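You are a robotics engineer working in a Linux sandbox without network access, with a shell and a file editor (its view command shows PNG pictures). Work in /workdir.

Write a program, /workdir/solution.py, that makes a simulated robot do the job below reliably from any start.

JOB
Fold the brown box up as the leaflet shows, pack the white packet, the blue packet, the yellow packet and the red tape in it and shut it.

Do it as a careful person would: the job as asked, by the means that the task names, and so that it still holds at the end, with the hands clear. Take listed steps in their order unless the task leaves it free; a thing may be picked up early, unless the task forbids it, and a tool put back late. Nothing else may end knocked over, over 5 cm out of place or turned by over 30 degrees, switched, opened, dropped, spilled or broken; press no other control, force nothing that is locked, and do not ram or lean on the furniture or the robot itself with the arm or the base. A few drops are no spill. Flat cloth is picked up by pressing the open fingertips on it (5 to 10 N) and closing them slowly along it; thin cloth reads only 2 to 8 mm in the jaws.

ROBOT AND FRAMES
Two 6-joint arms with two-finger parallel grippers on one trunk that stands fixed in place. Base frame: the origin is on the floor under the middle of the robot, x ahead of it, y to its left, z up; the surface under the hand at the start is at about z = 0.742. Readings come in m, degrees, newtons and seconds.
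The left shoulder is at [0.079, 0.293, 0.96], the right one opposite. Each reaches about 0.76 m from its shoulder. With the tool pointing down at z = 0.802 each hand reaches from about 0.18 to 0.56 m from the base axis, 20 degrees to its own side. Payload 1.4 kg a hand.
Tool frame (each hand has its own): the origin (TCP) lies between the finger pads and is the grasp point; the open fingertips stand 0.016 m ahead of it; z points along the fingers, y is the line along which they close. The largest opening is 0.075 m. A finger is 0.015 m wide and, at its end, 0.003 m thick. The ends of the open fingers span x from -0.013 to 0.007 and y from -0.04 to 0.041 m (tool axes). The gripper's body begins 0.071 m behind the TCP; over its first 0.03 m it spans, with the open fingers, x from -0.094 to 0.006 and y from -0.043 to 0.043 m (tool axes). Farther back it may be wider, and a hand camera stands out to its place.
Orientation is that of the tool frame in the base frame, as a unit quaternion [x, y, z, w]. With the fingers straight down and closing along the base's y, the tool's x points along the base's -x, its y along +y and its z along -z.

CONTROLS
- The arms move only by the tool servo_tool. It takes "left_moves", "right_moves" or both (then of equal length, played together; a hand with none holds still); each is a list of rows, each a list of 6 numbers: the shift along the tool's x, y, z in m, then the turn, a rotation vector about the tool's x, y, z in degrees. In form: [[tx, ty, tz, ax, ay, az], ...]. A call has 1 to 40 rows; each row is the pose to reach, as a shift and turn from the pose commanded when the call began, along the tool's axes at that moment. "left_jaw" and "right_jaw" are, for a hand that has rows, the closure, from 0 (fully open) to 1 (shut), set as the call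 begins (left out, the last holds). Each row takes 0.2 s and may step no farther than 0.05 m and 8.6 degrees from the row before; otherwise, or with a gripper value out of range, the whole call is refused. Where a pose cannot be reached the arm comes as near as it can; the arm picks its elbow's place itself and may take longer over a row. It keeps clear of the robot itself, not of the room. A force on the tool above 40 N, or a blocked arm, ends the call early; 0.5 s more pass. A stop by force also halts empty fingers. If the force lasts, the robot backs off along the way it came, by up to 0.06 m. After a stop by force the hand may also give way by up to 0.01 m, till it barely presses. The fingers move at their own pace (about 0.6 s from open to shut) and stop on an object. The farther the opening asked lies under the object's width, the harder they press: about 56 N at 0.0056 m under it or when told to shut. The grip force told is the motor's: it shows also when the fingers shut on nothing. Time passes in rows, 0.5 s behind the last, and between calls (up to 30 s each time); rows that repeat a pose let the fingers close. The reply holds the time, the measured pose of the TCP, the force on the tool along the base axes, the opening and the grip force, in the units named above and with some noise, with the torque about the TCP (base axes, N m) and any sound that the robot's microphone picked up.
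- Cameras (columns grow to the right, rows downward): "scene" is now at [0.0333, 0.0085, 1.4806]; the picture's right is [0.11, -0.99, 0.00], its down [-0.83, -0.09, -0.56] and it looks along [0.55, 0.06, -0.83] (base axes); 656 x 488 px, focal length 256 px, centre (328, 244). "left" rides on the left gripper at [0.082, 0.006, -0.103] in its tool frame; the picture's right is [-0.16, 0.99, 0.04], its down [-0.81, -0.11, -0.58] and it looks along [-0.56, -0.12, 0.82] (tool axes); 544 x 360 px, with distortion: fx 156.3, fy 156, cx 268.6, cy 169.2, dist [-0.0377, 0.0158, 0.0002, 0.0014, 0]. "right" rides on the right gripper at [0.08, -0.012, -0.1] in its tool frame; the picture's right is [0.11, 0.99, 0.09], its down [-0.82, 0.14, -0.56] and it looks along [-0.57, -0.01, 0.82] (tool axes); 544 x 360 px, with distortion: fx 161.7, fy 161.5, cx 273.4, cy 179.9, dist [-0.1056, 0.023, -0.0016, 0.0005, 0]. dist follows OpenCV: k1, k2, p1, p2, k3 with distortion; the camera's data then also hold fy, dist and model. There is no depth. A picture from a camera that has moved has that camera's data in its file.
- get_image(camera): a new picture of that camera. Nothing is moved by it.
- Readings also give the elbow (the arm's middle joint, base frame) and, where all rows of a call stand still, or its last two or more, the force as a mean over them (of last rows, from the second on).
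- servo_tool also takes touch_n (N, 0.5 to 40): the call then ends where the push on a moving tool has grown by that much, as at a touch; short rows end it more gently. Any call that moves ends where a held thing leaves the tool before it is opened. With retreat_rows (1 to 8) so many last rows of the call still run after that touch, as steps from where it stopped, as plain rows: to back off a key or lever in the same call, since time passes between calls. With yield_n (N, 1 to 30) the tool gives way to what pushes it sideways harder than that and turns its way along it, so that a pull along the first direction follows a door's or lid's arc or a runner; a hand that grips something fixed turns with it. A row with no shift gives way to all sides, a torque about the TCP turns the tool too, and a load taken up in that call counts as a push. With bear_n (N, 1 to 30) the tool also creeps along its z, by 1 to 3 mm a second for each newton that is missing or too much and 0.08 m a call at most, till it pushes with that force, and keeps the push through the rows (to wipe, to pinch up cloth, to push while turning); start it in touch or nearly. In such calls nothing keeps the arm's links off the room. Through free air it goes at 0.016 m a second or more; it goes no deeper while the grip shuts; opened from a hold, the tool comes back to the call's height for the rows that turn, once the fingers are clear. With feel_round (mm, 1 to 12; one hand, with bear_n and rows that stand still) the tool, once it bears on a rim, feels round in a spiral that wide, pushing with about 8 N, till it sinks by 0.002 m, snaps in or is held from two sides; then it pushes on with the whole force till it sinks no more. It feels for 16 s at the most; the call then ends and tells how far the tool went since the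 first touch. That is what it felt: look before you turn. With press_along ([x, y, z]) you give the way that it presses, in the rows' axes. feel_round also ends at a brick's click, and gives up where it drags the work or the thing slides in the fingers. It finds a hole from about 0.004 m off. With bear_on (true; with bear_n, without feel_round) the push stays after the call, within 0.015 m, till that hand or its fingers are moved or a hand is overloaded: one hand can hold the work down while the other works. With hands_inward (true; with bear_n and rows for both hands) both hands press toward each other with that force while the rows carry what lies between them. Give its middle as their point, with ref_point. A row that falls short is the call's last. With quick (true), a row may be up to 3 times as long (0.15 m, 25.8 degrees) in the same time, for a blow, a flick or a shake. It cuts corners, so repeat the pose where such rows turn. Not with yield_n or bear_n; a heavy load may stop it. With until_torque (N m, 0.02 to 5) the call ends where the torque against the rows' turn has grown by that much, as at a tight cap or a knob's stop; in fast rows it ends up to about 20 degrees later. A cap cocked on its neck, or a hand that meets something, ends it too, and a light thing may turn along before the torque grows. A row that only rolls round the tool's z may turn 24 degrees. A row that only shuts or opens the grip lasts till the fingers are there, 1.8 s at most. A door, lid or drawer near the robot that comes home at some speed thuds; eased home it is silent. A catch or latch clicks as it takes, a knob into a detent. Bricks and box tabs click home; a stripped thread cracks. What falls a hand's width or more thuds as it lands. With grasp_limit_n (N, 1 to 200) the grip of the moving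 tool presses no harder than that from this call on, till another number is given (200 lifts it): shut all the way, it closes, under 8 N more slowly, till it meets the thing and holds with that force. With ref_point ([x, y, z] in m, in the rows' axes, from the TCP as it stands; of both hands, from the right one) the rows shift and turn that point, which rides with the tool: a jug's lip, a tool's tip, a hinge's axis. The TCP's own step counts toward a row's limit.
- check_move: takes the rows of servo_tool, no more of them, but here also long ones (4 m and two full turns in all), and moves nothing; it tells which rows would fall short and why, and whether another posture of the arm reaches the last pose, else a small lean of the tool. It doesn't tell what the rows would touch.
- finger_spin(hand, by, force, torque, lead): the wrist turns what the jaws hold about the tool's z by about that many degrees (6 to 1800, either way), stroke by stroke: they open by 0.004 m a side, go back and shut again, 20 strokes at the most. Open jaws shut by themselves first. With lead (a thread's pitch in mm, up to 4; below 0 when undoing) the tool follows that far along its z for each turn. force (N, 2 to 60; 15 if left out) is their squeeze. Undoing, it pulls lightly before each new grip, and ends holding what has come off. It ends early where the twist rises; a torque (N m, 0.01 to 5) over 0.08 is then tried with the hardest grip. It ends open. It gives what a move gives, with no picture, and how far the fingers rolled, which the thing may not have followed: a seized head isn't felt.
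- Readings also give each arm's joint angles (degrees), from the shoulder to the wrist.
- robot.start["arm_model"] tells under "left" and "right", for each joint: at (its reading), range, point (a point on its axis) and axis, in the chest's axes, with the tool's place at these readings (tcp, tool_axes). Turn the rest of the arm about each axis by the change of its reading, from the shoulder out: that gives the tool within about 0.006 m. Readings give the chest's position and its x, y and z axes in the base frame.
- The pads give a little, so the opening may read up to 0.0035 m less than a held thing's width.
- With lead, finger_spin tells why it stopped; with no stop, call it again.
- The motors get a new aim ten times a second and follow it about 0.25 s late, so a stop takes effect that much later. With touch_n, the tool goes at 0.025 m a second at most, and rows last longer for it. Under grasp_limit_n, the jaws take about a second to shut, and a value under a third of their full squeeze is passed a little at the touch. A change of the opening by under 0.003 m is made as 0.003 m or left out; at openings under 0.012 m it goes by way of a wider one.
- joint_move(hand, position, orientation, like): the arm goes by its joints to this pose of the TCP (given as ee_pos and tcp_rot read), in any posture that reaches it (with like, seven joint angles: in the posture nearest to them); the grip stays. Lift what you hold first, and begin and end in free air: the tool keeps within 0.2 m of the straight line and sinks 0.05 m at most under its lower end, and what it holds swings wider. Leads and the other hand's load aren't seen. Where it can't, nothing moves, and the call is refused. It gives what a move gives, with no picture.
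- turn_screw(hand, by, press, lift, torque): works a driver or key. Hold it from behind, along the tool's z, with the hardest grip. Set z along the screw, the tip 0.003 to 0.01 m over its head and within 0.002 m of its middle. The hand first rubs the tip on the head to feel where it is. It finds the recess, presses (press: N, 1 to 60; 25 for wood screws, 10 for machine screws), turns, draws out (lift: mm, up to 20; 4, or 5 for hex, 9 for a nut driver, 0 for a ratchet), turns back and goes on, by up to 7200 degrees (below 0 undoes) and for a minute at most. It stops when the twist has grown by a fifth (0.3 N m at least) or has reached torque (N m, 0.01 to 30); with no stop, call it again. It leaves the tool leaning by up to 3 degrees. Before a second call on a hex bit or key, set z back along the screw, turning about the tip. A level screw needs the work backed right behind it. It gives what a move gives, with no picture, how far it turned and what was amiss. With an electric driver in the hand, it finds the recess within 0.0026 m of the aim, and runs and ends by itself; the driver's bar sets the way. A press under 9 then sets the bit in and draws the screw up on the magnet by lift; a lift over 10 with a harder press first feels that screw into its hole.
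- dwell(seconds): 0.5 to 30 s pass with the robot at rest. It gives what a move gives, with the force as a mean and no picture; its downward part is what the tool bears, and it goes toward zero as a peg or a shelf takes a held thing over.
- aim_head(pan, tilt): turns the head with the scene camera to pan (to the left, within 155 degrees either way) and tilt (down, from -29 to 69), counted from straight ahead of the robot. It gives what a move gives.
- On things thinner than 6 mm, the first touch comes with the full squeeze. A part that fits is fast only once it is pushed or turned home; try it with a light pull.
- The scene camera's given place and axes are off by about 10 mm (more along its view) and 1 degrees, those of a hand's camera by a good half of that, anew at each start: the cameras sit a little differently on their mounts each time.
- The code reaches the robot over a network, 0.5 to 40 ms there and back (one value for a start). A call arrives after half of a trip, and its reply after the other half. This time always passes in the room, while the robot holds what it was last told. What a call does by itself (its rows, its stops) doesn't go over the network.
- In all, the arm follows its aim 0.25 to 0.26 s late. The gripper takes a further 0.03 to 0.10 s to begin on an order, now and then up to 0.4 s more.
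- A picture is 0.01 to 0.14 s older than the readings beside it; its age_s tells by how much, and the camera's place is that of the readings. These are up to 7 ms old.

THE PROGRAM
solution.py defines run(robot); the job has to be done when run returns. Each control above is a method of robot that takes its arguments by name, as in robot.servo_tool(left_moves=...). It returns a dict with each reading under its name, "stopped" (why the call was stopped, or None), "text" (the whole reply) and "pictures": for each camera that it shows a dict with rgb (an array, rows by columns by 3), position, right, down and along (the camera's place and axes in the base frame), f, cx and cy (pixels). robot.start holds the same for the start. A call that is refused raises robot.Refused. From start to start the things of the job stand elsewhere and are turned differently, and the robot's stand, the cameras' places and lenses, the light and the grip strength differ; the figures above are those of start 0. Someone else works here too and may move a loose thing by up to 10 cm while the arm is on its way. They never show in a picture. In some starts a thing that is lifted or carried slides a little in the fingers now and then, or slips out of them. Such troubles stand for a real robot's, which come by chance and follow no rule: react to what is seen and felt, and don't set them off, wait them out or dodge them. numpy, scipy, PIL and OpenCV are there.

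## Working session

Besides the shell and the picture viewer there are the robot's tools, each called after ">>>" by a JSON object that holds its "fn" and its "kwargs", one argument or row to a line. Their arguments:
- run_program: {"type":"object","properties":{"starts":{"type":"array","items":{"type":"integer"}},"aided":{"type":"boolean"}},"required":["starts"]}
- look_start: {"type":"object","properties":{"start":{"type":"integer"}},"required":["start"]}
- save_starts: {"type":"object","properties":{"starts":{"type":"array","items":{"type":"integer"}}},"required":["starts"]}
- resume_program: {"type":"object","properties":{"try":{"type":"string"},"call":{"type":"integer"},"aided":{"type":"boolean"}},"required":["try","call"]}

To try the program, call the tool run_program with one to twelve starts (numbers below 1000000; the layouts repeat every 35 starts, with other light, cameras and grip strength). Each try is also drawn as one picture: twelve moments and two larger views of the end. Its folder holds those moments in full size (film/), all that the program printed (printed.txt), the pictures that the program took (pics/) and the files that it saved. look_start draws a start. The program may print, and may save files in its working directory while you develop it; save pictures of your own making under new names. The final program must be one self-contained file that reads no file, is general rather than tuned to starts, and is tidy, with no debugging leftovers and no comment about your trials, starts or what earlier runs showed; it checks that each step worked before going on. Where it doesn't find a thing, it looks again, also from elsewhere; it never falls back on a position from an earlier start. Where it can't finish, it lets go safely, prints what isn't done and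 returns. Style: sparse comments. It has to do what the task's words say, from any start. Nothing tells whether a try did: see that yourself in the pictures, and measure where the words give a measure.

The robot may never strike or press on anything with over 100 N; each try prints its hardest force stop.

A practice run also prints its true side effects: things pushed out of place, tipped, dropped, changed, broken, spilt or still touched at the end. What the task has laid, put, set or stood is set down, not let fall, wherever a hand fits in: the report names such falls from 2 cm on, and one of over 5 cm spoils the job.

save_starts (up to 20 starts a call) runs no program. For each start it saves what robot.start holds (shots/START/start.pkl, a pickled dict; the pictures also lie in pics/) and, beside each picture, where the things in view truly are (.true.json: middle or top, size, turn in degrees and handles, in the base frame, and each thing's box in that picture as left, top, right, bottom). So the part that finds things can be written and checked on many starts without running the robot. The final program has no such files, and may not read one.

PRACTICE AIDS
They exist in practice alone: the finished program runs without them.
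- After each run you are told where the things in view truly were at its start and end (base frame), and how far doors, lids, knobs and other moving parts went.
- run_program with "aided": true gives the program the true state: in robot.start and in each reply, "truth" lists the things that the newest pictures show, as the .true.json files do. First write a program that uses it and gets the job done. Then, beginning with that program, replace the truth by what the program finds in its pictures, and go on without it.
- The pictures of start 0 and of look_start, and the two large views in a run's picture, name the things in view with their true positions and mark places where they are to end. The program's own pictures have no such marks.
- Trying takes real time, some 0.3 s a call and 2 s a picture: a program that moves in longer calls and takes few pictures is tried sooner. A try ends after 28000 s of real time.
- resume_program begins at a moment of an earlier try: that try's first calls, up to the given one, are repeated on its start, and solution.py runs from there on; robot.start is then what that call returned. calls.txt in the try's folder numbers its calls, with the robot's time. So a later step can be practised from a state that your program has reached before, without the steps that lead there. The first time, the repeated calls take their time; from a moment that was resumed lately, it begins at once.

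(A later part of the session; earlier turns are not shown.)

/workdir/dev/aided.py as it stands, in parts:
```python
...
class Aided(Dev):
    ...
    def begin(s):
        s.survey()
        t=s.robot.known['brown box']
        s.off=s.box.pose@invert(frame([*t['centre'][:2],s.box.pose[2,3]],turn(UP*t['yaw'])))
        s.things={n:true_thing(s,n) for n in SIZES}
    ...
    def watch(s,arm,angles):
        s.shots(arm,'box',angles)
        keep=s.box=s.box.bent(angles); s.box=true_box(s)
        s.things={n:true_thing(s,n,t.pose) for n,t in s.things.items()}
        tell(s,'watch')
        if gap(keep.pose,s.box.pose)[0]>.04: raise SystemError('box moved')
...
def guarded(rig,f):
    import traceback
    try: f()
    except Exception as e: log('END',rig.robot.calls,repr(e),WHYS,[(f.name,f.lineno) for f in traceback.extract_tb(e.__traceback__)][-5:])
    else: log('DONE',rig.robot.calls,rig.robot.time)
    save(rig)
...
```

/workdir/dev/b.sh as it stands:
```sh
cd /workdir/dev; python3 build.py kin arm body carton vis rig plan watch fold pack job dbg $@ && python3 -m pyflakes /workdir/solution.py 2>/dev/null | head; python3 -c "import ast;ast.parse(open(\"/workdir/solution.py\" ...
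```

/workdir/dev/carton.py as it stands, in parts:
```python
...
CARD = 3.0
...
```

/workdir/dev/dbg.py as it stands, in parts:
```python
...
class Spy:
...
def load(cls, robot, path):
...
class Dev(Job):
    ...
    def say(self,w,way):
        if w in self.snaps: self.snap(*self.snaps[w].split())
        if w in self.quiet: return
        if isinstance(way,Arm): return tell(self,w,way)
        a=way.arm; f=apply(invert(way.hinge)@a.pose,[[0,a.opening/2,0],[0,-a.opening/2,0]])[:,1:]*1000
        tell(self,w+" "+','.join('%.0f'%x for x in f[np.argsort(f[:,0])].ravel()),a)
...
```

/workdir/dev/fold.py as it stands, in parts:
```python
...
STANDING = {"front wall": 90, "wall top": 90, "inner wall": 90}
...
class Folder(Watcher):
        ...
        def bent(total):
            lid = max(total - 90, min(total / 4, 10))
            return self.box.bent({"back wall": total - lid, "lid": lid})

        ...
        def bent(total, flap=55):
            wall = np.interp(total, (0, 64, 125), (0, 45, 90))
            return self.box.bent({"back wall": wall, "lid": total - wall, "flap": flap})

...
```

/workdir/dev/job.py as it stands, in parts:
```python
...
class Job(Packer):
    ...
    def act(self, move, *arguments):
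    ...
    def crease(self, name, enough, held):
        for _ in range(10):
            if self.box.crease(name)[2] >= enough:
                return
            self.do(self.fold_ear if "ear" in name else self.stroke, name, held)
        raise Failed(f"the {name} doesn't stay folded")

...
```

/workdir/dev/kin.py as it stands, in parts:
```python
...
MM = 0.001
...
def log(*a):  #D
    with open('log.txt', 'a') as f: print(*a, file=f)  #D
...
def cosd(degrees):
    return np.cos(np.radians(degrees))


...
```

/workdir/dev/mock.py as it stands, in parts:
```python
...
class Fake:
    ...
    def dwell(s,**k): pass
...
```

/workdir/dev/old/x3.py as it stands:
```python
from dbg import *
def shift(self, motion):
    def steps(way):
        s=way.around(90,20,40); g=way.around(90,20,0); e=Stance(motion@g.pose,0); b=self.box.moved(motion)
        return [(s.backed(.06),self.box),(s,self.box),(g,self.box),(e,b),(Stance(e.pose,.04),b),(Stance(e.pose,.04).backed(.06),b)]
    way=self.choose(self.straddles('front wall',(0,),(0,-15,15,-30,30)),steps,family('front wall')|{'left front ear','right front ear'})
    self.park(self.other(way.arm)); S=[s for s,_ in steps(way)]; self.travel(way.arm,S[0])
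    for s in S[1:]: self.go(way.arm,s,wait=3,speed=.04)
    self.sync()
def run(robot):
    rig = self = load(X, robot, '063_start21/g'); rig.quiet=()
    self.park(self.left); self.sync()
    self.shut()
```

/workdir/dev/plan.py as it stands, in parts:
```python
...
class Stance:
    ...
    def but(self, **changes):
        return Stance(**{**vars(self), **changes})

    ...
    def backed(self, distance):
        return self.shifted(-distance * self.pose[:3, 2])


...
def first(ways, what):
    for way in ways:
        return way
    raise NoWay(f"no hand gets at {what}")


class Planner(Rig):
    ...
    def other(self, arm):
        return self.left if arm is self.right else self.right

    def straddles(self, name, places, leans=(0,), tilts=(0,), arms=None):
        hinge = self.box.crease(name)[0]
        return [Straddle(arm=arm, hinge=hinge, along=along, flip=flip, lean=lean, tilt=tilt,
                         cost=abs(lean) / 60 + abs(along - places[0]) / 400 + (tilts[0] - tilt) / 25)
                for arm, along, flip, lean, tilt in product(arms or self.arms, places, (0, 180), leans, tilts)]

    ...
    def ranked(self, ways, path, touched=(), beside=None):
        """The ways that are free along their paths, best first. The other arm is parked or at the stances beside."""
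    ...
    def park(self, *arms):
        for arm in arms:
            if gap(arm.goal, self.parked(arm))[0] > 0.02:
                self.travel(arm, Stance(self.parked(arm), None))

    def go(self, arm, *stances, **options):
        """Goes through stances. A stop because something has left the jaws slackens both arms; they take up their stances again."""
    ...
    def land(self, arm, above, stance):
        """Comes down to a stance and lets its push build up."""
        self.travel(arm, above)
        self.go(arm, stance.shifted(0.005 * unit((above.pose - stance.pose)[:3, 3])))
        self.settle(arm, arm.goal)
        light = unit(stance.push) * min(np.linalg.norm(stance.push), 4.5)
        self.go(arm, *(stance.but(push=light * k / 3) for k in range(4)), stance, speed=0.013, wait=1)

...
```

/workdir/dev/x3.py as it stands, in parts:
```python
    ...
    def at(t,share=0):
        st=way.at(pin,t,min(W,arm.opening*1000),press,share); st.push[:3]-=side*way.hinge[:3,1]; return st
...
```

View /workdir/start0/pics/000_scene.png

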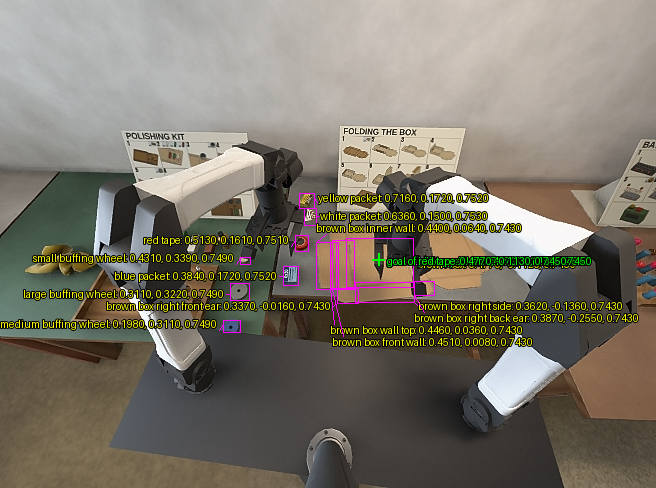

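```bash
cd /workdir/dev; mkdir -p old/v2; cp *.py old/v2/; cat x3.py; cat > x5.py <<'EOF'
from aided import *
class X(Aided):
    record=False
    def crease_top(self, limit, tilt, far):
        _, length, angle = self.box.crease("inner wall")
        pin = (-min(far, 67 - length * cosd(angle)), CARD / 2)
        def path(way):
            start = way.at(pin, 0, 75, 28)
            return [start.backed(0.075), start, way.at(pin, way.tilt, 4 - pin[0], 28).but(box=self.box.bent({"wall top": 80, "inner wall": 50}))]
        ways = self.straddles("inner wall", (0, -12, 12, -26, 26), (0, -12, 12, -22, 22), (tilt,))
        way = first(self.ranked(ways, path, STANDING), "the inner wall")
        yield way
        arm = way.arm
        self.park(self.other(arm))
        self.land(arm, *way.path[:2]); self.say('stand', way)
        for width in np.linspace(length * cosd(angle), 8, 4) - pin[0]:
            self.go(arm, way.at(pin, 0, width, 28), grasp_limit_n=200); self.say('close', way)
        self.go(arm, way.at(pin, 0, width, 28), jaws={arm:(width-14)*MM}, grasp_limit_n=limit, wait=4); self.say('squeeze', way)
        for t in np.linspace(0, way.tilt, 5)[1:]:
            self.go(arm, *[way.at(pin, u, arm.opening/MM, 28, -0.01, 0.003*u) for u in (t-way.tilt/8,t)], jaws={arm:(width-14)*MM}, grasp_limit_n=limit, wait=2); self.say('tilt', way)
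        self.robot.dwell(seconds=6); self.say('held', way)
        width=arm.opening/MM
        for share, force in ((0.15, 12), (0.5, 6), (0.75, 0)):
            self.go(arm, way.at(np.add(pin, (0, 3 * (not force))), t * (1 - share), width + share * (75 - width), force), grasp_limit_n=200)
        self.go(arm, way.path[0])
        self.watch(arm, {})
def run(robot):
    n=int(os.getcwd().split('start')[-1])
    s=X(Spy(robot)); s.begin(); s.quiet=('tilt','press','close','start','squeeze','stand','pinched','dragged','break')
    def f():
        s.crease("inner wall",42,92)
        s.quiet=('close','stand')
        par=[(25,20,30),(200,20,30),(32,26,30),(200,26,24)][(n//35)%4]; log('PAR',par)
        s.act(s.crease_top,*par)
        s.act(s.crease_top,*par) if s.box.crease('inner wall')[2]<78 else 0
        s.quiet=('tilt','press','close','start','squeeze','stand','pinched','dragged')
        for k in range(4):
            if s.box.angles['front wall']<36: s.act(s.stroke,'front wall',96)
    guarded(s,f)
EOF
bash b.sh aided x5
python3 - <<'EOF'
import pickle,numpy as np
L=pickle.load(open('/workdir/dev/layouts.pkl','rb'))
for n in range(35):
    b=L[n]['b']; print(n,(b[:2,3]*1000).round(),round(np.degrees(np.arctan2(b[1,0],b[0,0]))%360),end=' | ')
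EOF
```

```text
from aided import *
def first_stroke(s,name,S,press,side):
    _, length, angle = s.box.crease(name); W=68; pin=(length-W,1.5)
    def path(way):
        st=way.at(pin,-2.5,75,press,.08); return [st.backed(.025),st,st.backed(.07),way.at(pin,22,W-3,press)]
    try: way=first(s.ranked(s.straddles(name,(0,-22,22,-36,36),(0,12,-12,22,-22,30,-30)),path,STANDING if name in STANDING else {name,PANELS[name].parent}),name)
    except NoWay: return log(name,'noway')
    arm=way.arm; out=[]
    def rec():
        B=true_box(s); f=apply(invert(B.crease(name)[0])@arm.pose,[[0,arm.opening/2,0],[0,-arm.opening/2,0]])[:,1:]*1000; f=f[np.argsort(f[:,0])]
        out.append(f"{B.crease(name)[2]:.0f}/{arm.opening*1000:.1f}/{s.robot.reply[arm.name+'_grip_force']:.0f}(i{f[0,0]:.0f} dz{f[1,1]-f[0,1]:.1f} F{np.linalg.norm(arm.force):.0f})")
    def at(t,share=0):
        st=way.at(pin,t,min(W,arm.opening*1000),press,share); st.push[:3]-=side*way.hinge[:3,1]; return st
    s.park(s.other(arm))
    try:
        s.land(arm,*way.path[:2]); J={arm:.056}
        s.go(arm,at(-2.5,.08),jaws=J,grasp_limit_n=16,wait=6); rec()
        s.go(arm,*map(at,(-2.5,-2.5,-2.5,-2.5,-2.5,3.5,9.5,15.5)),jaws=J,grasp_limit_n=S,wait=10); rec(); w=arm.opening*1000
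        s.go(arm,way.at(pin,0,w,12),jaws=None); s.go(arm,way.at(pin,0,W+4,0),grasp_limit_n=200)
    except Failed: out.append('STOP'); s.go(arm,Stance(arm.goal,.075),grasp_limit_n=200)
    s.go(arm,way.path[2]); s.box=true_box(s)
    log(f'S{S}',SHORT[name],arm.name[0],f'L{way.lean}',*out,'rest %.0f'%s.box.crease(name)[2])
def run(robot):
    s=Aided(Spy(robot)); s.begin(); open('log.txt','w'); save(s,'a'); k=int(s.box.pose[0,3]*1e5)
    def work():
        for j,n in enumerate(('left side','left wing','right side','right wing','flap','inner wall')): first_stroke(s,n,*[(18,28,0),(20,30,2),(23,33,3)][(j+k)%3])
    guarded(s,work)
0 [ 477. -112.] 192 | 1 [445. -45.] 166 | 2 [ 343. -131.] 160 | 3 [ 469. -127.] 184 | 4 [ 393. -143.] 168 | 5 [421. -77.] 163 | 6 [ 527. -214.] 158 | 7 [ 437. -133.] 181 | 8 [487. -79.] 177 | 9 [476. -60.] 167 | 10 [ 502. -147.] 186 | 11 [ 353. -222.] 182 | 12 [ 423. -181.] 175 | 13 [ 384. -126.] 151 | 14 [387. -88.] 195 | 15 [ 485. -212.] 167 | 16 [ 315. -138.] 146 | 17 [ 442. -321.] 169 | 18 [468. -77.] 167 | 19 [443. -89.] 190 | 20 [ 367. -163.] 169 | 21 [386. -63.] 173 | 22 [511. -81.] 197 | 23 [ 367. -153.] 185 | 24 [ 419. -126.] 179 | 25 [ 406. -119.] 189 | 26 [ 463. -198.] 181 | 27 [ 485. -175.] 183 | 28 [ 477. -332.] 177 | 29 [ 525. -228.] 160 | 30 [ 391. -142.] 181 | 31 [ 369. -142.] 179 | 32 [ 433. -158.] 171 | 33 [337. -55.] 137 | 34 [ 373. -134.] 179 | 
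```

>>> {"fn": "run_program", "kwargs": {
  "starts": [3,21,42,39,88,94,130,106],
  "aided": true
}}

```text
start 3: the program ran to its end; ended at 268 s after 141 calls; force stops 0; side effects: none; picture: runs/086_start3/film.png
truly, at the start (base frame, m): brown box middle [0.469, -0.127, 0.742], turned -176.0 degrees; white packet middle [0.376, 0.218, 0.751], turned -180.0 degrees; brown box inside top [0.469, -0.128, 0.743], turned -176.0 degrees; blue packet middle [0.542, 0.135, 0.751], turned 23.0 degrees; yellow packet middle [0.396, 0.14, 0.75], turned -135.0 degrees; red tape middle [0.661, 0.154, 0.75], turned 43.0 degrees; polishing case middle [0.212, 0.519, 0.777], turned -85.0 degrees; brown box right side middle [0.352, -0.136, 0.742], turned to 0.0 degrees (shut 90.0, open 0.0); brown box right front ear middle [0.343, -0.014, 0.742], turned to -0.0 degrees (shut 90.0, open 0.0); white polish bar middle [0.388, 0.516, 0.752], turned -83.0 degrees; brown polish bar middle [0.403, 0.465, 0.752], turned -88.0 degrees; brown box right back ear middle [0.361, -0.257, 0.742], turned to 0.0 degrees (shut 90.0, open 0.0); oil bottle middle [0.438, 0.39, 0.778], turned -39.0 degrees; green polish bar middle [0.415, 0.577, 0.752], turned -74.0 degrees; large buffing wheel middle [0.244, 0.276, 0.747], turned -90.0 degrees; small buffing wheel middle [0.36, 0.302, 0.747], turned -87.0 degrees
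truly, at the end (base frame, m): brown box middle [0.47, -0.143, 0.742], turned -176.0 degrees; white packet middle [0.376, 0.218, 0.751], turned -180.0 degrees; brown box inside top [0.471, -0.145, 0.743], turned -176.0 degrees; blue packet middle [0.542, 0.135, 0.751], turned 23.0 degrees; yellow packet middle [0.396, 0.14, 0.75], turned -135.0 degrees; red tape middle [0.661, 0.154, 0.75], turned 43.0 degrees; brown box inner wall middle [0.458, 0.014, 0.77], turned to 47.9 degrees (shut 90.0, open 0.0); brown box wall top middle [0.459, 0.007, 0.744], turned to 32.6 degrees (shut 90.0, open 0.0); brown box front wall middle [0.461, -0.021, 0.742], turned to -0.0 degrees (shut 90.0, open 0.0); brown box right front ear middle [0.344, -0.03, 0.742], turned to 0.0 degrees (shut 90.0, open 0.0); brown box left front ear middle [0.578, -0.012, 0.742], turned to 0.0 degrees (shut 90.0, open 0.0); brown box right side middle [0.354, -0.152, 0.742], turned to 0.0 degrees (shut 90.0, open 0.0); brown box left side middle [0.587, -0.134, 0.742], turned to 0.0 degrees (shut 90.0, open 0.0); polishing case middle [0.212, 0.519, 0.777], turned -85.0 degrees; brown box back wall middle [0.48, -0.265, 0.742], turned to -0.0 degrees (shut 90.0, open 0.0); knurled nut middle [0.419, 0.308, 0.748], turned 69.0 degrees
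truly, parts that move: brown box right side turns from 90 (shut) to 0 (open) degrees: 0 at the start, 0 to 0 on the way, 0 at the end; brown box right front ear turns from 90 (shut) to 0 (open) degrees: -0 at the start, -0 to -0 on the way, 0 at the end; brown box right back ear turns from 90 (shut) to 0 (open) degrees: 0 at the start, 0 to 0 on the way, 0 at the end; brown box front wall turns from 90 (shut) to 0 (open) degrees: -0 at the start, -0.1 to -0 on the way, -0 at the end; brown box wall top turns from 90 (shut) to 0 (open) degrees: -0 at the start, -0 to 63.6 on the way, 32.6 at the end; brown box back wall turns from 90 (shut) to 0 (open) degrees: -0 at the start, -0 to -0 on the way, -0 at the end; brown box inner wall turns from 90 (shut) to 0 (open) degrees: 0 at the start, -0.1 to 83.9 on the way, 47.9 at the end; brown box right lid wing turns from 90 (shut) to 0 (open) degrees: 0 at the start, 0 to 0 on the way, 0 at the end

start 21: the program ran to its end; ended at 260 s after 128 calls; force stops 0; side effects: none; picture: runs/086_start21/film.png
truly, at the start (base frame, m): brown box middle [0.386, -0.063, 0.75], turned 173.0 degrees; white packet middle [0.472, 0.172, 0.759], turned 78.0 degrees; brown box inside top [0.386, -0.065, 0.751], turned 173.0 degrees; blue packet middle [0.594, 0.135, 0.759], turned 65.0 degrees; yellow packet middle [0.4, 0.222, 0.758], turned -19.0 degrees; red tape middle [0.324, 0.18, 0.758], turned 21.0 degrees; brown box right side middle [0.27, -0.05, 0.75], turned to 0.0 degrees (shut 90.0, open 0.0); brown box right back ear middle [0.256, -0.171, 0.75], turned to 0.0 degrees (shut 90.0, open 0.0); brown box inner wall middle [0.407, 0.115, 0.75], turned to 0.0 degrees (shut 90.0, open 0.0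); brown box wall top middle [0.404, 0.087, 0.75], turned to -0.0 degrees (shut 90.0, open 0.0); brown box right front ear middle [0.284, 0.072, 0.75], turned to -0.0 degrees (shut 90.0, open 0.0); brown box back wall middle [0.373, -0.185, 0.75], turned to -0.0 degrees (shut 90.0, open 0.0); brown box front wall middle [0.4, 0.058, 0.75], turned to -0.0 degrees (shut 90.0, open 0.0); small buffing wheel middle [0.301, 0.381, 0.755], turned -74.0 degrees; knurled nut middle [0.372, 0.382, 0.756], turned 108.0 degrees; large buffing wheel middle [0.226, 0.389, 0.755], turned -97.0 degrees
truly, at the end (base frame, m): brown box middle [0.379, -0.113, 0.75], turned 175.0 degrees; white packet middle [0.472, 0.172, 0.759], turned 78.0 degrees; brown box inside top [0.379, -0.115, 0.751], turned 175.0 degrees; blue packet middle [0.594, 0.135, 0.759], turned 65.0 degrees; yellow packet middle [0.4, 0.222, 0.758], turned -19.0 degrees; red tape middle [0.324, 0.18, 0.758], turned 21.0 degrees; brown box inner wall middle [0.393, 0.065, 0.758], turned to 12.8 degrees (shut 90.0, open 0.0); brown box wall top middle [0.391, 0.038, 0.75], turned to 4.8 degrees (shut 90.0, open 0.0); brown box front wall middle [0.389, 0.009, 0.75], turned to -0.0 degrees (shut 90.0, open 0.0); brown box right front ear middle [0.272, 0.019, 0.75], turned to 0.0 degrees (shut 90.0, open 0.0); brown box left front ear middle [0.505, 0.0, 0.75], turned to 0.0 degrees (shut 90.0, open 0.0); brown box right side middle [0.262, -0.103, 0.75], turned to 0.0 degrees (shut 90.0, open 0.0); brown box left side middle [0.495, -0.123, 0.75], turned to 0.0 degrees (shut 90.0, open 0.0); polishing case middle [0.211, 0.621, 0.785], turned -91.0 degrees; large buffing wheel middle [0.226, 0.389, 0.755], turned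 -97.0 degrees; brown box back wall middle [0.369, -0.235, 0.75], turned to 0.0 degrees (shut 90.0, open 0.0)
truly, parts that move: brown box right side turns from 90 (shut) to 0 (open) degrees: 0 at the start, 0 to 0 on the way, 0 at the end; brown box right back ear turns from 90 (shut) to 0 (open) degrees: 0 at the start, 0 to 0.2 on the way, 0.2 at the end; brown box inner wall turns from 90 (shut) to 0 (open) degrees: 0 at the start, 0 to 66.7 on the way, 12.8 at the end; brown box wall top turns from 90 (shut) to 0 (open) degrees: -0 at the start, -9.9 to 83.3 on the way, 4.8 at the end; brown box right front ear turns from 90 (shut) to 0 (open) degrees: -0 at the start, -0 to -0 on the way, 0 at the end; brown box back wall turns from 90 (shut) to 0 (open) degrees: -0 at the start, -0.1 to 0.1 on the way, 0 at the end; brown box front wall turns from 90 (shut) to 0 (open) degrees: -0 at the start, -3.3 to -0 on the way, -0 at the end; brown box right lid wing turns from 90 (shut) to 0 (open) degrees: 0 at the start, 0 to 0 on the way, 0 at the end

start 42: the program ran to its end; ended at 235 s after 130 calls; force stops 0; side effects: none; picture: runs/086_start42/film.png
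truly, at the start (base frame, m): brown box middle [0.437, -0.133, 0.744], turned -179.0 degrees; white packet middle [0.591, 0.182, 0.753], turned 20.0 degrees; brown box inside top [0.437, -0.135, 0.745], turned -179.0 degrees; blue packet middle [0.31, 0.245, 0.753], turned -163.0 degrees; yellow packet middle [0.42, 0.249, 0.752], turned 176.0 degrees; red tape middle [0.32, 0.164, 0.752], turned 24.0 degrees; brown box right side middle [0.32, -0.136, 0.744], turned to 0.0 degrees (shut 90.0, open 0.0); brown box right front ear middle [0.317, -0.013, 0.744], turned to -0.0 degrees (shut 90.0, open 0.0); small buffing wheel middle [0.366, 0.368, 0.749], turned -85.0 degrees; brown box front wall middle [0.434, -0.011, 0.744], turned to -0.0 degrees (shut 90.0, open 0.0); large buffing wheel middle [0.259, 0.369, 0.749], turned -103.0 degrees; brown box wall top middle [0.434, 0.018, 0.744], turned to -0.0 degrees (shut 90.0, open 0.0); brown box right back ear middle [0.323, -0.258, 0.744], turned to 0.0 degrees (shut 90.0, open 0.0); brown box inner wall middle [0.433, 0.046, 0.744], turned to 0.0 degrees (shut 90.0, open 0.0); medium buffing wheel middle [0.183, 0.359, 0.749], turned -106.0 degrees; brown box back wall middle [0.44, -0.255, 0.744], turned to -0.0 degrees (shut 90.0, open 0.0)
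truly, at the end (base frame, m): brown box middle [0.44, -0.15, 0.744], turned -179.0 degrees; white packet middle [0.591, 0.182, 0.753], turned 20.0 degrees; brown box inside top [0.44, -0.152, 0.745], turned -179.0 degrees; blue packet middle [0.31, 0.245, 0.753], turned -163.0 degrees; yellow packet middle [0.42, 0.249, 0.752], turned 176.0 degrees; red tape middle [0.32, 0.164, 0.752], turned 24.0 degrees; brown box inner wall middle [0.438, 0.009, 0.773], turned to 40.3 degrees (shut 90.0, open 0.0); brown box wall top middle [0.438, 0.001, 0.746], turned to 37.4 degrees (shut 90.0, open 0.0); brown box front wall middle [0.438, -0.028, 0.744], turned to 0.0 degrees (shut 90.0, open 0.0); brown box right front ear middle [0.321, -0.029, 0.744], turned to 0.2 degrees (shut 90.0, open 0.0); brown box left front ear middle [0.555, -0.025, 0.744], turned to 0.1 degrees (shut 90.0, open 0.0); brown box right side middle [0.323, -0.152, 0.744], turned to 0.1 degrees (shut 90.0, open 0.0); brown box left side middle [0.557, -0.148, 0.744], turned to 0.0 degrees (shut 90.0, open 0.0); polishing case middle [0.229, 0.622, 0.779], turned -89.0 degrees; box leaflet middle [0.689, -0.097, 0.875], turned -89.0 degrees; brown box back wall middle [0.442, -0.272, 0.744], turned to -0.0 degrees (shut 90.0, open 0.0)
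truly, parts that move: brown box right side turns from 90 (shut) to 0 (open) degrees: 0 at the start, 0 to 0.1 on the way, 0.1 at the end; brown box right front ear turns from 90 (shut) to 0 (open) degrees: -0 at the start, -0 to 0.2 on the way, 0.2 at the end; brown box front wall turns from 90 (shut) to 0 (open) degrees: -0 at the start, -0.1 to -0 on the way, 0 at the end; brown box wall top turns from 90 (shut) to 0 (open) degrees: -0 at the start, -0 to 66.7 on the way, 37.4 at the end; brown box right back ear turns from 90 (shut) to 0 (open) degrees: 0 at the start, 0 to 0 on the way, -0 at the end; brown box inner wall turns from 90 (shut) to 0 (open) degrees: 0 at the start, 0 to 71.1 on the way, 40.3 at the end; brown box back wall turns from 90 (shut) to 0 (open) degrees: -0 at the start, -0.1 to -0 on the way, -0 at the end; brown box left side turns from 90 (shut) to 0 (open) degrees: 0 at the start, 0 to 0.1 on the way, 0 at the end

start 39: the program ran to its end; ended at 366 s after 198 calls; force stops 0; side effects: none; picture: runs/086_start39/film.png
truly, at the start (base frame, m): brown box middle [0.393, -0.143, 0.75], turned 168.0 degrees; white packet middle [0.421, 0.098, 0.76], turned -165.0 degrees; brown box inside top [0.392, -0.144, 0.752], turned 168.0 degrees; blue packet middle [0.313, 0.122, 0.759], turned 141.0 degrees; yellow packet middle [0.442, 0.166, 0.759], turned -8.0 degrees; red tape middle [0.593, 0.143, 0.758], turned 104.0 degrees; brown box right side middle [0.278, -0.118, 0.75], turned to 0.0 degrees (shut 90.0, open 0.0); brown box right front ear middle [0.304, 0.002, 0.75], turned to -0.0 degrees (shut 90.0, open 0.0); large buffing wheel middle [0.254, 0.286, 0.756], turned -91.0 degrees; small buffing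 wheel middle [0.328, 0.301, 0.756], turned -99.0 degrees; knurled nut middle [0.405, 0.284, 0.756], turned 139.0 degrees; brown box right back ear middle [0.253, -0.237, 0.75], turned to 0.0 degrees (shut 90.0, open 0.0); brown box front wall middle [0.418, -0.023, 0.75], turned to -0.0 degrees (shut 90.0, open 0.0); brown box inner wall middle [0.43, 0.033, 0.75], turned to 0.0 degrees (shut 90.0, open 0.0); oil bottle middle [0.404, 0.349, 0.787], turned -82.0 degrees; medium buffing wheel middle [0.152, 0.288, 0.756], turned -84.0 degrees
truly, at the end (base frame, m): brown box middle [0.385, -0.19, 0.75], turned 167.0 degrees; white packet middle [0.421, 0.098, 0.76], turned -165.0 degrees; brown box inside top [0.385, -0.192, 0.752], turned 167.0 degrees; blue packet middle [0.313, 0.122, 0.759], turned 141.0 degrees; yellow packet middle [0.442, 0.166, 0.759], turned -8.0 degrees; red tape middle [0.593, 0.143, 0.758], turned 104.0 degrees; brown box inner wall middle [0.424, -0.032, 0.776], turned to 48.4 degrees (shut 90.0, open 0.0); brown box wall top middle [0.421, -0.044, 0.751], turned to 19.6 degrees (shut 90.0, open 0.0); brown box front wall middle [0.414, -0.072, 0.75], turned to 0.0 degrees (shut 90.0, open 0.0); brown box right front ear middle [0.3, -0.044, 0.75], turned to 0.1 degrees (shut 90.0, open 0.0); brown box left front ear middle [0.528, -0.099, 0.75], turned to 0.1 degrees (shut 90.0, open 0.0); brown box right side middle [0.271, -0.163, 0.75], turned to 0.0 degrees (shut 90.0, open 0.0); brown box left side middle [0.499, -0.218, 0.75], turned to 0.0 degrees (shut 90.0, open 0.0); polishing case middle [0.243, 0.525, 0.786], turned -91.0 degrees; brown box back wall middle [0.357, -0.309, 0.75], turned to -0.0 degrees (shut 90.0, open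 0.0); box leaflet middle [0.682, -0.207, 0.881], turned -91.0 degrees
truly, parts that move: brown box right side turns from 90 (shut) to 0 (open) degrees: 0 at the start, 0 to 0 on the way, 0 at the end; brown box right front ear turns from 90 (shut) to 0 (open) degrees: -0 at the start, -0 to 0.1 on the way, 0.1 at the end; brown box right back ear turns from 90 (shut) to 0 (open) degrees: 0 at the start, 0 to 0 on the way, 0 at the end; brown box front wall turns from 90 (shut) to 0 (open) degrees: -0 at the start, -0.1 to -0 on the way, 0 at the end; brown box inner wall turns from 90 (shut) to 0 (open) degrees: 0 at the start, -0.3 to 85.1 on the way, 48.4 at the end; brown box wall top turns from 90 (shut) to 0 (open) degrees: -0 at the start, -0 to 43.5 on the way, 19.6 at the end; brown box back wall turns from 90 (shut) to 0 (open) degrees: -0 at the start, -0.1 to -0 on the way, -0 at the end; brown box right lid wing turns from 90 (shut) to 0 (open) degrees: 0 at the start, 0 to 0 on the way, 0 at the end

start 88: the program ran to its end; ended at 342 s after 171 calls; force stops 1, the hardest at 46 N; side effects: none; picture: runs/086_start88/film.png
truly, at the start (base frame, m): brown box middle [0.468, -0.077, 0.744], turned 167.0 degrees; white packet middle [0.606, 0.258, 0.754], turned -155.0 degrees; brown box inside top [0.467, -0.079, 0.746], turned 167.0 degrees; blue packet middle [0.535, 0.242, 0.753], turned -81.0 degrees; yellow packet middle [0.387, 0.157, 0.753], turned -120.0 degrees; red tape middle [0.392, 0.252, 0.752], turned 152.0 degrees; brown box right side middle [0.353, -0.052, 0.744], turned to 0.0 degrees (shut 90.0, open 0.0); brown box right front ear middle [0.38, 0.067, 0.744], turned to -0.0 degrees (shut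 90.0, open 0.0); brown box right back ear middle [0.327, -0.171, 0.744], turned to 0.0 degrees (shut 90.0, open 0.0); large buffing wheel middle [0.296, 0.362, 0.75], turned -66.0 degrees; medium buffing wheel middle [0.197, 0.373, 0.75], turned -64.0 degrees; small buffing wheel middle [0.406, 0.37, 0.75], turned -92.0 degrees; brown box front wall middle [0.494, 0.042, 0.744], turned to -0.0 degrees (shut 90.0, open 0.0); brown box wall top middle [0.5, 0.07, 0.744], turned to -0.0 degrees (shut 90.0, open 0.0); brown box back wall middle [0.441, -0.197, 0.744], turned to -0.0 degrees (shut 90.0, open 0.0); brown box inner wall middle [0.507, 0.098, 0.744], turned to -0.0 degrees (shut 90.0, open 0.0)
truly, at the end (base frame, m): brown box middle [0.472, -0.12, 0.744], turned 165.0 degrees; white packet middle [0.606, 0.258, 0.754], turned -155.0 degrees; brown box inside top [0.471, -0.122, 0.746], turned 165.0 degrees; blue packet middle [0.535, 0.242, 0.753], turned -81.0 degrees; yellow packet middle [0.387, 0.157, 0.753], turned -120.0 degrees; red tape middle [0.392, 0.252, 0.752], turned 152.0 degrees; brown box inner wall middle [0.506, 0.007, 0.795], turned to 47.5 degrees (shut 90.0, open 0.0); brown box wall top middle [0.509, 0.018, 0.77], turned to 45.9 degrees (shut 90.0, open 0.0); brown box front wall middle [0.503, -0.005, 0.756], turned to 26.6 degrees (shut 90.0, open 0.0); brown box right front ear middle [0.391, 0.029, 0.745], turned to 0.5 degrees (shut 90.0, open 0.0); brown box right side middle [0.358, -0.089, 0.744], turned to 0.4 degrees (shut 90.0, open 0.0); brown box left front ear middle [0.617, -0.033, 0.744], turned to 0.2 degrees (shut 90.0, open 0.0); brown box left side middle [0.585, -0.151, 0.744], turned to 0.0 degrees (shut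 90.0, open 0.0); brown box right back ear middle [0.327, -0.207, 0.744], turned to 0.1 degrees (shut 90.0, open 0.0); brown box back wall middle [0.439, -0.238, 0.744], turned to -0.0 degrees (shut 90.0, open 0.0); polishing case middle [0.255, 0.638, 0.78], turned -90.0 degrees
truly, parts that move: brown box right side turns from 90 (shut) to 0 (open) degrees: 0 at the start, 0 to 0.4 on the way, 0.4 at the end; brown box right front ear turns from 90 (shut) to 0 (open) degrees: -0 at the start, -0 to 0.5 on the way, 0.5 at the end; brown box right back ear turns from 90 (shut) to 0 (open) degrees: 0 at the start, 0 to 0.1 on the way, 0.1 at the end; brown box front wall turns from 90 (shut) to 0 (open) degrees: -0 at the start, -0.1 to 56.5 on the way, 26.6 at the end; brown box wall top turns from 90 (shut) to 0 (open) degrees: -0 at the start, -0 to 84.3 on the way, 45.9 at the end; brown box back wall turns from 90 (shut) to 0 (open) degrees: -0 at the start, -0.3 to 0.1 on the way, -0 at the end; brown box inner wall turns from 90 (shut) to 0 (open) degrees: -0 at the start, -0 to 86.7 on the way, 47.5 at the end; brown box right lid wing turns from 90 (shut) to 0 (open) degrees: 0 at the start, 0 to 0 on the way, -0 at the end

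start 94: the program ran to its end; ended at 227 s after 120 calls; force stops 0; side effects: none; picture: runs/086_start94/film.png
truly, at the start (base frame, m): brown box middle [0.419, -0.126, 0.746], turned 179.0 degrees; white packet middle [0.44, 0.168, 0.756], turned 125.0 degrees; brown box inside top [0.419, -0.128, 0.748], turned 179.0 degrees; blue packet middle [0.275, 0.188, 0.755], turned 6.0 degrees; yellow packet middle [0.469, 0.25, 0.755], turned 62.0 degrees; red tape middle [0.628, 0.15, 0.754], turned -126.0 degrees; knurled nut middle [0.343, 0.303, 0.752], turned 78.0 degrees; small buffing wheel middle [0.287, 0.347, 0.752], turned -100.0 degrees; brown box right front ear middle [0.304, -0.001, 0.746], turned to -0.0 degrees (shut 90.0, open 0.0); large buffing wheel middle [0.212, 0.338, 0.752], turned -70.0 degrees; brown box right side middle [0.302, -0.124, 0.746], turned to 0.0 degrees (shut 90.0, open 0.0); oil bottle middle [0.414, 0.395, 0.783], turned -102.0 degrees; brown box front wall middle [0.421, -0.004, 0.746], turned to -0.0 degrees (shut 90.0, open 0.0); brown box wall top middle [0.422, 0.025, 0.746], turned to -0.0 degrees (shut 90.0, open 0.0); brown box inner wall middle [0.423, 0.053, 0.746], turned to 0.0 degrees (shut 90.0, open 0.0); brown polish bar middle [0.376, 0.464, 0.757], turned -75.0 degrees
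truly, at the end (base frame, m): brown box middle [0.421, -0.133, 0.746], turned 178.0 degrees; white packet middle [0.44, 0.168, 0.756], turned 125.0 degrees; brown box inside top [0.421, -0.135, 0.748], turned 178.0 degrees; blue packet middle [0.275, 0.188, 0.755], turned 6.0 degrees; yellow packet middle [0.469, 0.25, 0.755], turned 62.0 degrees; red tape middle [0.628, 0.15, 0.754], turned -126.0 degrees; brown box inner wall middle [0.425, 0.022, 0.777], turned to 22.0 degrees (shut 90.0, open 0.0); brown box wall top middle [0.425, 0.016, 0.749], turned to 58.3 degrees (shut 90.0, open 0.0); brown box front wall middle [0.424, -0.011, 0.746], turned to 0.0 degrees (shut 90.0, open 0.0); brown box right front ear middle [0.307, -0.008, 0.746], turned to 0.0 degrees (shut 90.0, open 0.0); brown box left front ear middle [0.541, -0.014, 0.746], turned to 0.1 degrees (shut 90.0, open 0.0); brown box right side middle [0.304, -0.13, 0.746], turned to 0.0 degrees (shut 90.0, open 0.0); brown box left side middle [0.538, -0.136, 0.746], turned to 0.0 degrees (shut 90.0, open 0.0); polishing case middle [0.17, 0.578, 0.782], turned -86.0 degrees; brown box back wall middle [0.418, -0.255, 0.746], turned to -0.0 degrees (shut 90.0, open 0.0); knurled nut middle [0.343, 0.303, 0.752], turned 78.0 degrees
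truly, parts that move: brown box right front ear turns from 90 (shut) to 0 (open) degrees: -0 at the start, -0 to -0 on the way, 0 at the end; brown box right side turns from 90 (shut) to 0 (open) degrees: 0 at the start, 0 to 0 on the way, 0 at the end; brown box front wall turns from 90 (shut) to 0 (open) degrees: -0 at the start, -0.1 to -0 on the way, 0 at the end; brown box wall top turns from 90 (shut) to 0 (open) degrees: -0 at the start, -0 to 106.3 on the way, 58.3 at the end; brown box inner wall turns from 90 (shut) to 0 (open) degrees: 0 at the start, -0.2 to 41.6 on the way, 22 at the end; brown box right back ear turns from 90 (shut) to 0 (open) degrees: 0 at the start, 0 to 0 on the way, -0 at the end; brown box right lid wing turns from 90 (shut) to 0 (open) degrees: 0 at the start, 0 to 0 on the way, 0 at the end; brown box lid flap turns from 90 (shut) to 0 (open) degrees: 0 at the start, 0 to 0 on the way, 0 at the end

start 130: the program ran to its end; ended at 247 s after 132 calls; force stops 0; side effects: none; picture: runs/086_start130/film.png
truly, at the start (base frame, m): brown box middle [0.406, -0.119, 0.735], turned -171.0 degrees; white packet middle [0.518, 0.197, 0.744], turned -28.0 degrees; brown box inside top [0.406, -0.121, 0.736], turned -171.0 degrees; blue packet middle [0.587, 0.148, 0.744], turned -125.0 degrees; yellow packet middle [0.407, 0.198, 0.743], turned -170.0 degrees; red tape middle [0.337, 0.162, 0.743], turned -164.0 degrees; brown box right side middle [0.29, -0.139, 0.735], turned to 0.0 degrees (shut 90.0, open 0.0); brown box right front ear middle [0.27, -0.018, 0.735], turned to -0.0 degrees (shut 90.0, open 0.0); brown box front wall middle [0.385, 0.001, 0.735], turned to -0.0 degrees (shut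 90.0, open 0.0); brown box wall top middle [0.381, 0.03, 0.735], turned to -0.0 degrees (shut 90.0, open 0.0); brown box right back ear middle [0.31, -0.259, 0.735], turned to 0.0 degrees (shut 90.0, open 0.0); brown box back wall middle [0.426, -0.24, 0.735], turned to -0.0 degrees (shut 90.0, open 0.0); brown box inner wall middle [0.376, 0.058, 0.735], turned to 0.0 degrees (shut 90.0, open 0.0); small buffing wheel middle [0.335, 0.326, 0.74], turned -80.0 degrees; large buffing wheel middle [0.263, 0.337, 0.74], turned -122.0 degrees; brown box left side middle [0.521, -0.1, 0.735], turned to 0.0 degrees (shut 90.0, open 0.0)
truly, at the end (base frame, m): brown box middle [0.411, -0.137, 0.735], turned -171.0 degrees; white packet middle [0.518, 0.197, 0.744], turned -28.0 degrees; brown box inside top [0.412, -0.139, 0.736], turned -171.0 degrees; blue packet middle [0.587, 0.148, 0.744], turned -125.0 degrees; yellow packet middle [0.407, 0.198, 0.743], turned -170.0 degrees; red tape middle [0.337, 0.162, 0.743], turned -164.0 degrees; brown box inner wall middle [0.387, 0.019, 0.764], turned to 42.3 degrees (shut 90.0, open 0.0); brown box wall top middle [0.388, 0.012, 0.737], turned to 35.8 degrees (shut 90.0, open 0.0); brown box front wall middle [0.393, -0.016, 0.735], turned to 0.0 degrees (shut 90.0, open 0.0); brown box right front ear middle [0.277, -0.034, 0.735], turned to 0.0 degrees (shut 90.0, open 0.0); brown box left front ear middle [0.508, 0.002, 0.735], turned to 0.1 degrees (shut 90.0, open 0.0); brown box right side middle [0.296, -0.155, 0.735], turned to 0.0 degrees (shut 90.0, open 0.0); brown box left side middle [0.527, -0.119, 0.735], turned to 0.1 degrees (shut 90.0, open 0.0); polishing case middle [0.221, 0.586, 0.77], turned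 -88.0 degrees; brown box back wall middle [0.43, -0.258, 0.735], turned to -0.0 degrees (shut 90.0, open 0.0); small buffing wheel middle [0.335, 0.326, 0.74], turned -80.0 degrees
truly, parts that move: brown box right side turns from 90 (shut) to 0 (open) degrees: 0 at the start, 0 to 0 on the way, 0 at the end; brown box right front ear turns from 90 (shut) to 0 (open) degrees: -0 at the start, -0 to -0 on the way, 0 at the end; brown box front wall turns from 90 (shut) to 0 (open) degrees: -0 at the start, -0.1 to -0 on the way, 0 at the end; brown box wall top turns from 90 (shut) to 0 (open) degrees: -0 at the start, -0 to 64.3 on the way, 35.8 at the end; brown box right back ear turns from 90 (shut) to 0 (open) degrees: 0 at the start, 0 to 0 on the way, -0 at the end; brown box back wall turns from 90 (shut) to 0 (open) degrees: -0 at the start, -0.1 to -0 on the way, -0 at the end; brown box inner wall turns from 90 (shut) to 0 (open) degrees: 0 at the start, 0 to 75.4 on the way, 42.3 at the end; brown box left side turns from 90 (shut) to 0 (open) degrees: 0 at the start, 0 to 0.1 on the way, 0.1 at the end

start 106: the program ran to its end; ended at 309 s after 157 calls; force stops 0; side effects: none; picture: runs/086_start106/film.png
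truly, at the start (base frame, m): brown box middle [0.445, -0.045, 0.732], turned 166.0 degrees; white packet middle [0.323, 0.156, 0.741], turned 63.0 degrees; brown box inside top [0.444, -0.047, 0.733], turned 166.0 degrees; blue packet middle [0.549, 0.216, 0.741], turned 174.0 degrees; yellow packet middle [0.647, 0.23, 0.74], turned -1.0 degrees; red tape middle [0.444, 0.2, 0.74], turned 42.0 degrees; large buffing wheel middle [0.27, 0.316, 0.737], turned -61.0 degrees; knurled nut middle [0.423, 0.333, 0.738], turned 130.0 degrees; brown box right side middle [0.331, -0.017, 0.732], turned to 0.0 degrees (shut 90.0, open 0.0); brown box right back ear middle [0.302, -0.136, 0.732], turned to 0.0 degrees (shut 90.0, open 0.0); small buffing wheel middle [0.371, 0.394, 0.737], turned -57.0 degrees; brown box right front ear middle [0.36, 0.101, 0.732], turned to -0.0 degrees (shut 90.0, open 0.0); medium buffing wheel middle [0.154, 0.323, 0.737], turned -101.0 degrees; oil bottle middle [0.438, 0.445, 0.768], turned -35.0 degrees; brown box inner wall middle [0.487, 0.129, 0.732], turned to -0.0 degrees (shut 90.0, open 0.0); brown box back wall middle [0.416, -0.164, 0.732], turned to -0.0 degrees (shut 90.0, open 0.0)
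truly, at the end (base frame, m): brown box middle [0.442, -0.058, 0.732], turned 167.0 degrees; white packet middle [0.323, 0.156, 0.741], turned 63.0 degrees; brown box inside top [0.441, -0.06, 0.733], turned 167.0 degrees; blue packet middle [0.549, 0.216, 0.741], turned 174.0 degrees; yellow packet middle [0.647, 0.23, 0.74], turned -1.0 degrees; red tape middle [0.444, 0.2, 0.74], turned 42.0 degrees; brown box inner wall middle [0.472, 0.073, 0.779], turned to 46.6 degrees (shut 90.0, open 0.0); brown box front wall middle [0.469, 0.059, 0.741], turned to 21.3 degrees (shut 90.0, open 0.0); brown box right front ear middle [0.356, 0.087, 0.732], turned to 0.0 degrees (shut 90.0, open 0.0); brown box left front ear middle [0.584, 0.034, 0.732], turned to 0.4 degrees (shut 90.0, open 0.0); brown box right side middle [0.328, -0.032, 0.732], turned to 0.5 degrees (shut 90.0, open 0.0); brown box left side middle [0.556, -0.085, 0.732], turned to 0.3 degrees (shut 90.0, open 0.0); brown box back wall middle [0.414, -0.177, 0.732], turned to -0.0 degrees (shut 90.0, open 0.0); brown box right back ear middle [0.3, -0.15, 0.732], turned to 0.1 degrees (shut 90.0, open 0.0); knurled nut middle [0.423, 0.333, 0.738], turned 130.0 degrees; brown box left back ear middle [0.528, -0.204, 0.732], turned to 0.1 degrees (shut 90.0, open 0.0)
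truly, parts that move: brown box right side turns from 90 (shut) to 0 (open) degrees: 0 at the start, 0 to 0.6 on the way, 0.5 at the end; brown box right back ear turns from 90 (shut) to 0 (open) degrees: 0 at the start, 0 to 0.1 on the way, 0.1 at the end; brown box right front ear turns from 90 (shut) to 0 (open) degrees: -0 at the start, -0 to -0 on the way, 0 at the end; brown box inner wall turns from 90 (shut) to 0 (open) degrees: -0 at the start, -0 to 81.7 on the way, 46.6 at the end; brown box back wall turns from 90 (shut) to 0 (open) degrees: -0 at the start, -0.1 to -0 on the way, -0 at the end; brown box right lid wing turns from 90 (shut) to 0 (open) degrees: 0 at the start, 0 to 0 on the way, 0 at the end; brown box front wall turns from 90 (shut) to 0 (open) degrees: -0 at the start, -0.1 to 44.1 on the way, 21.3 at the end; brown box lid flap turns from 90 (shut) to 0 (open) degrees: 0 at the start, 0 to 0 on the way, 0 at the end
```

```bash
cd /workdir; for s in 3 42 88 130; do echo == $s; sed -n '/^PAR/,$p' runs/086_start$s/log.txt | grep -v "no way" | cut -c1-120; done
```

```text
== 3
PAR (25, 20, 30)
105 crease_top 25 20 30 r(0,0,-12,20)1.0
  113 squeeze -22,4,9,4: r 0,-141,4 e0,-3,1 F-1,-2,28 o31.1 | box470,-135/-176 in=82 top=9
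  114 tilt -22,4,8,7: r 0,-141,5 e0,-4,1 F-1,-2,28 o30.1 | in=69 top=32
  115 tilt -19,5,5,9: r 0,-141,7 e0,-5,1 F-0,-3,25 o24.1 | in=60 top=60
  116 tilt -17,5,4,10: r 1,-141,7 e1,-9,1 F0,-2,26 o21.4 | in=59 top=64
  117 tilt -16,5,4,13: r 1,-142,9 e1,-11,2 F-0,-3,26 o21.6 | in=68 top=49
  118 held -16,5,4,13: r 1,-142,9 e1,-11,2 F-0,-3,26 o21.6 |
  123 watch: | box470,-139/-176 in=48 top=31
123 crease_top 25 20 30 r(0,0,-12,20)1.0
  131 squeeze -20,4,6,5: r -0,-141,4 e-0,-4,1 F1,1,28 o26.0 | in=53 top=46
  132 tilt -21,4,5,7: r -1,-140,6 e-1,-9,1 F-0,-2,26 o25.2 | in=52 top=58
  133 tilt -21,5,4,9: r -0,-139,7 e-0,-9,2 F1,-2,27 o24.7 | top=61
  134 tilt -21,4,3,11: r 0,-139,8 e0,-9,2 F-0,-3,27 o24.5 | top=62
  135 tilt -21,5,2,13: r 0,-138,9 e0,-10,2 F0,-3,26 o24.0 | in=56
  136 held -21,5,2,13: r 0,-138,9 e0,-10,2 F0,-3,26 o24.0 |
  141 watch: | box470,-143/-176 in=48 top=33
END 141 NoWay('no hand gets at the front wall') {'reach': 512, 'touched3': 73, 'virtual': 3} [('guarded', 1682), ('f', 1
== 42
PAR (200, 20, 30)
90 crease_top 200 20 30 r(-26,0,0,20)1.0
  101 squeeze -18,2,5,3: r 26,-141,2 e0,-3,1 F-1,-1,28 o23.3 | box439,-139/-179 in=71 top=21
  102 tilt -18,2,4,4: r 26,-141,3 e0,-8,1 F2,-2,27 o22.6 | in=62 top=36
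  103 tilt -18,2,4,7: r 26,-141,5 e0,-8,1 F1,-3,27 o21.8 | in=60 top=42
  104 tilt -17,2,3,8: r 26,-141,5 e0,-9,1 F0,-1,27 o21.5 | top=48
  105 tilt -17,3,3,10: r 26,-140,6 e-0,-9,1 F1,-4,26 o21.1 | top=52
  106 held -17,3,3,10: r 26,-140,6 e-0,-9,1 F1,-4,26 o21.1 |
  111 watch: | box439,-144/-179 in=40 top=28
111 crease_top 200 20 30 r(-26,0,0,20)1.0
  120 squeeze -22,3,4,3: r 27,-139,3 e1,-2,2 F0,-0,28 o26.6 | box440,-146/-179 in=49 top=46
  121 tilt -23,2,2,4: r 28,-137,3 e2,-6,1 F0,-2,28 o25.5 | in=48 top=57
  122 tilt -23,2,2,7: r 28,-137,4 e2,-7,1 F-0,-2,27 o25.2 | top=62
  123 tilt -22,3,1,9: r 28,-137,6 e2,-7,1 F1,-2,28 o24.8 | top=65
  124 tilt -22,3,1,11: r 27,-137,7 e1,-7,1 F1,-1,27 o24.4 | in=49 top=67
  125 held -22,3,1,11: r 27,-137,7 e1,-7,1 F1,-1,27 o24.4 |
  130 watch: | box440,-150/-179 in=40 top=37
END 130 NoWay('no hand gets at the front wall') {'reach': 498, 'touched3': 72, 'virtual': 18} [('guarded', 1682), ('f', 
== 88
PAR (32, 26, 30)
89 crease_top 32 26 30 l(-26,0,-12,26)1.0
  98 squeeze -30,3,9,1: l 27,-137,2 e1,0,-1 F-0,-2,28 o38.4 | box467,-77/168 in=79 top=12
  99 tilt -18,4,7,7: l 26,-142,6 e-0,-4,0 F-3,-1,28 o25.1 | in=62 top=49
  100 tilt -19,4,4,9: l 27,-141,7 e1,-9,1 F1,-2,29 o23.7 | top=62
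  101 tilt -19,5,3,13: l 26,-140,9 e0,-9,2 F1,-2,28 o22.8 | top=63
  102 tilt -18,6,2,16: l 26,-140,11 e-0,-10,3 F-3,2,28 o22.3 | in=75 top=50
  103 held -18,6,2,16: l 26,-140,11 e-0,-10,3 F-3,2,28 o22.3 |
  108 watch: | box466,-82/168 in=50 top=32
108 crease_top 32 26 30 l(-26,0,-12,26)1.0
  116 squeeze -22,2,6,2: l 28,-140,2 e2,-3,-1 F-0,-1,28 o28.1 | in=51 top=55
  117 tilt -22,2,4,5: l 29,-139,3 e3,-7,-1 F-1,-4,29 o26.9 | in=50 top=69
  118 tilt -23,4,2,10: l 28,-138,7 e2,-7,1 F-1,-2,28 o25.8 | top=78
  119 tilt -22,5,1,14: l 28,-137,9 e2,-7,2 F1,-2,29 o24.6 | in=56 top=75
  120 tilt -22,7,-2,18: l 26,-136,12 e0,-7,4 F1,-1,30 o23.2 | in=74 top=62
  121 held -22,7,-2,18: l 26,-136,12 e0,-7,4 F1,-1,30 o23.2 |
  126 watch: | box466,-84/168 in=50 top=40
126 stroke front wall 96 l(-50,0,-12,30)1.0
  132 break -7,1,51,16: l 54,-119,8 e4,0,-4 F1,-5,30 o60.7 | fw=16 top=84
  134 held -7,7,43,37: l 49,-115,22 e-1,-4,4 F-1,-0,27 o58.0 | fw=36 top=82
  139 watch: | box466,-85/168 fw=17 top=46
139 stroke front wall 96 r(-36,0,-12,30)1.0
  travel lacks -1.1 2 right
  151 held -16,3,31,29: r 38,-104,16 e2,1,-0 F-1,1,25 o54.5 | box477,-107/163 fw=36 in=44 top=79
  156 watch: | box477,-106/163 fw=17 in=45 top=46
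156 stroke front wall 96 r(-50,0,-12,30)1.0
  # 167 servo_tool stopped in row 33 (right hand): the force on the tool passed its limit at 46 N (the readings are from
  SETBACK the right hand was stopped
  171 watch: | box472,-120/165 fw=27 in=48
END 171 NoWay('no hand gets at the front wall') {'reach': 515, 'touched4': 54, 'touched1': 19} [('guarded', 1682), ('f',
== 130
PAR (200, 26, 24)
94 crease_top 200 26 24 r(0,0,0,26)1.0
  103 squeeze -14,1,7,1: r -1,-144,1 e-1,-4,-1 F0,-1,26 o20.2 | box408,-126/-171 in=70 top=22
  104 tilt -14,0,5,3: r 1,-143,1 e1,-9,-1 F0,-2,26 o19.8 | in=69 top=30
  105 tilt -14,0,4,5: r 1,-143,3 e1,-9,-1 F-0,-3,25 o19.3 | top=36
  106 tilt -14,1,4,7: r 1,-142,4 e1,-10,-1 F0,-4,25 o18.6 | top=42
  107 tilt -14,1,2,9: r 1,-142,5 e1,-10,-0 F-1,-4,24 o17.9 | in=71 top=47
  108 held -14,1,2,9: r 1,-142,5 e1,-10,-0 F-1,-4,24 o17.9 |
  113 watch: | box409,-130/-171 in=42 top=23
113 crease_top 200 26 24 r(0,0,0,26)1.0
  122 squeeze -16,1,4,0: r 0,-142,1 e0,-2,-1 F-1,-1,25 o20.2 | box410,-132/-171 in=52 top=43
  123 tilt -17,0,3,3: r 1,-141,1 e1,-7,-1 F0,-2,26 o19.8 | top=52
  124 tilt -16,0,3,5: r 1,-141,2 e1,-8,-1 F-0,-3,26 o19.3 | top=57
  125 tilt -16,1,2,7: r 1,-140,4 e1,-8,-1 F0,-2,26 o18.9 | top=61
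  126 tilt -16,1,0,9: r 1,-140,5 e1,-8,-0 F-1,-3,24 o18.4 | in=54 top=64
  127 held -16,1,0,9: r 1,-140,5 e1,-8,-0 F-1,-3,24 o18.4 |
  132 watch: | box411,-137/-171 in=42 top=36
END 132 NoWay('no hand gets at the front wall') {'reach': 439, 'touched3': 74, 'things3': 9, 'virtual': 63, 'touched1': 
```

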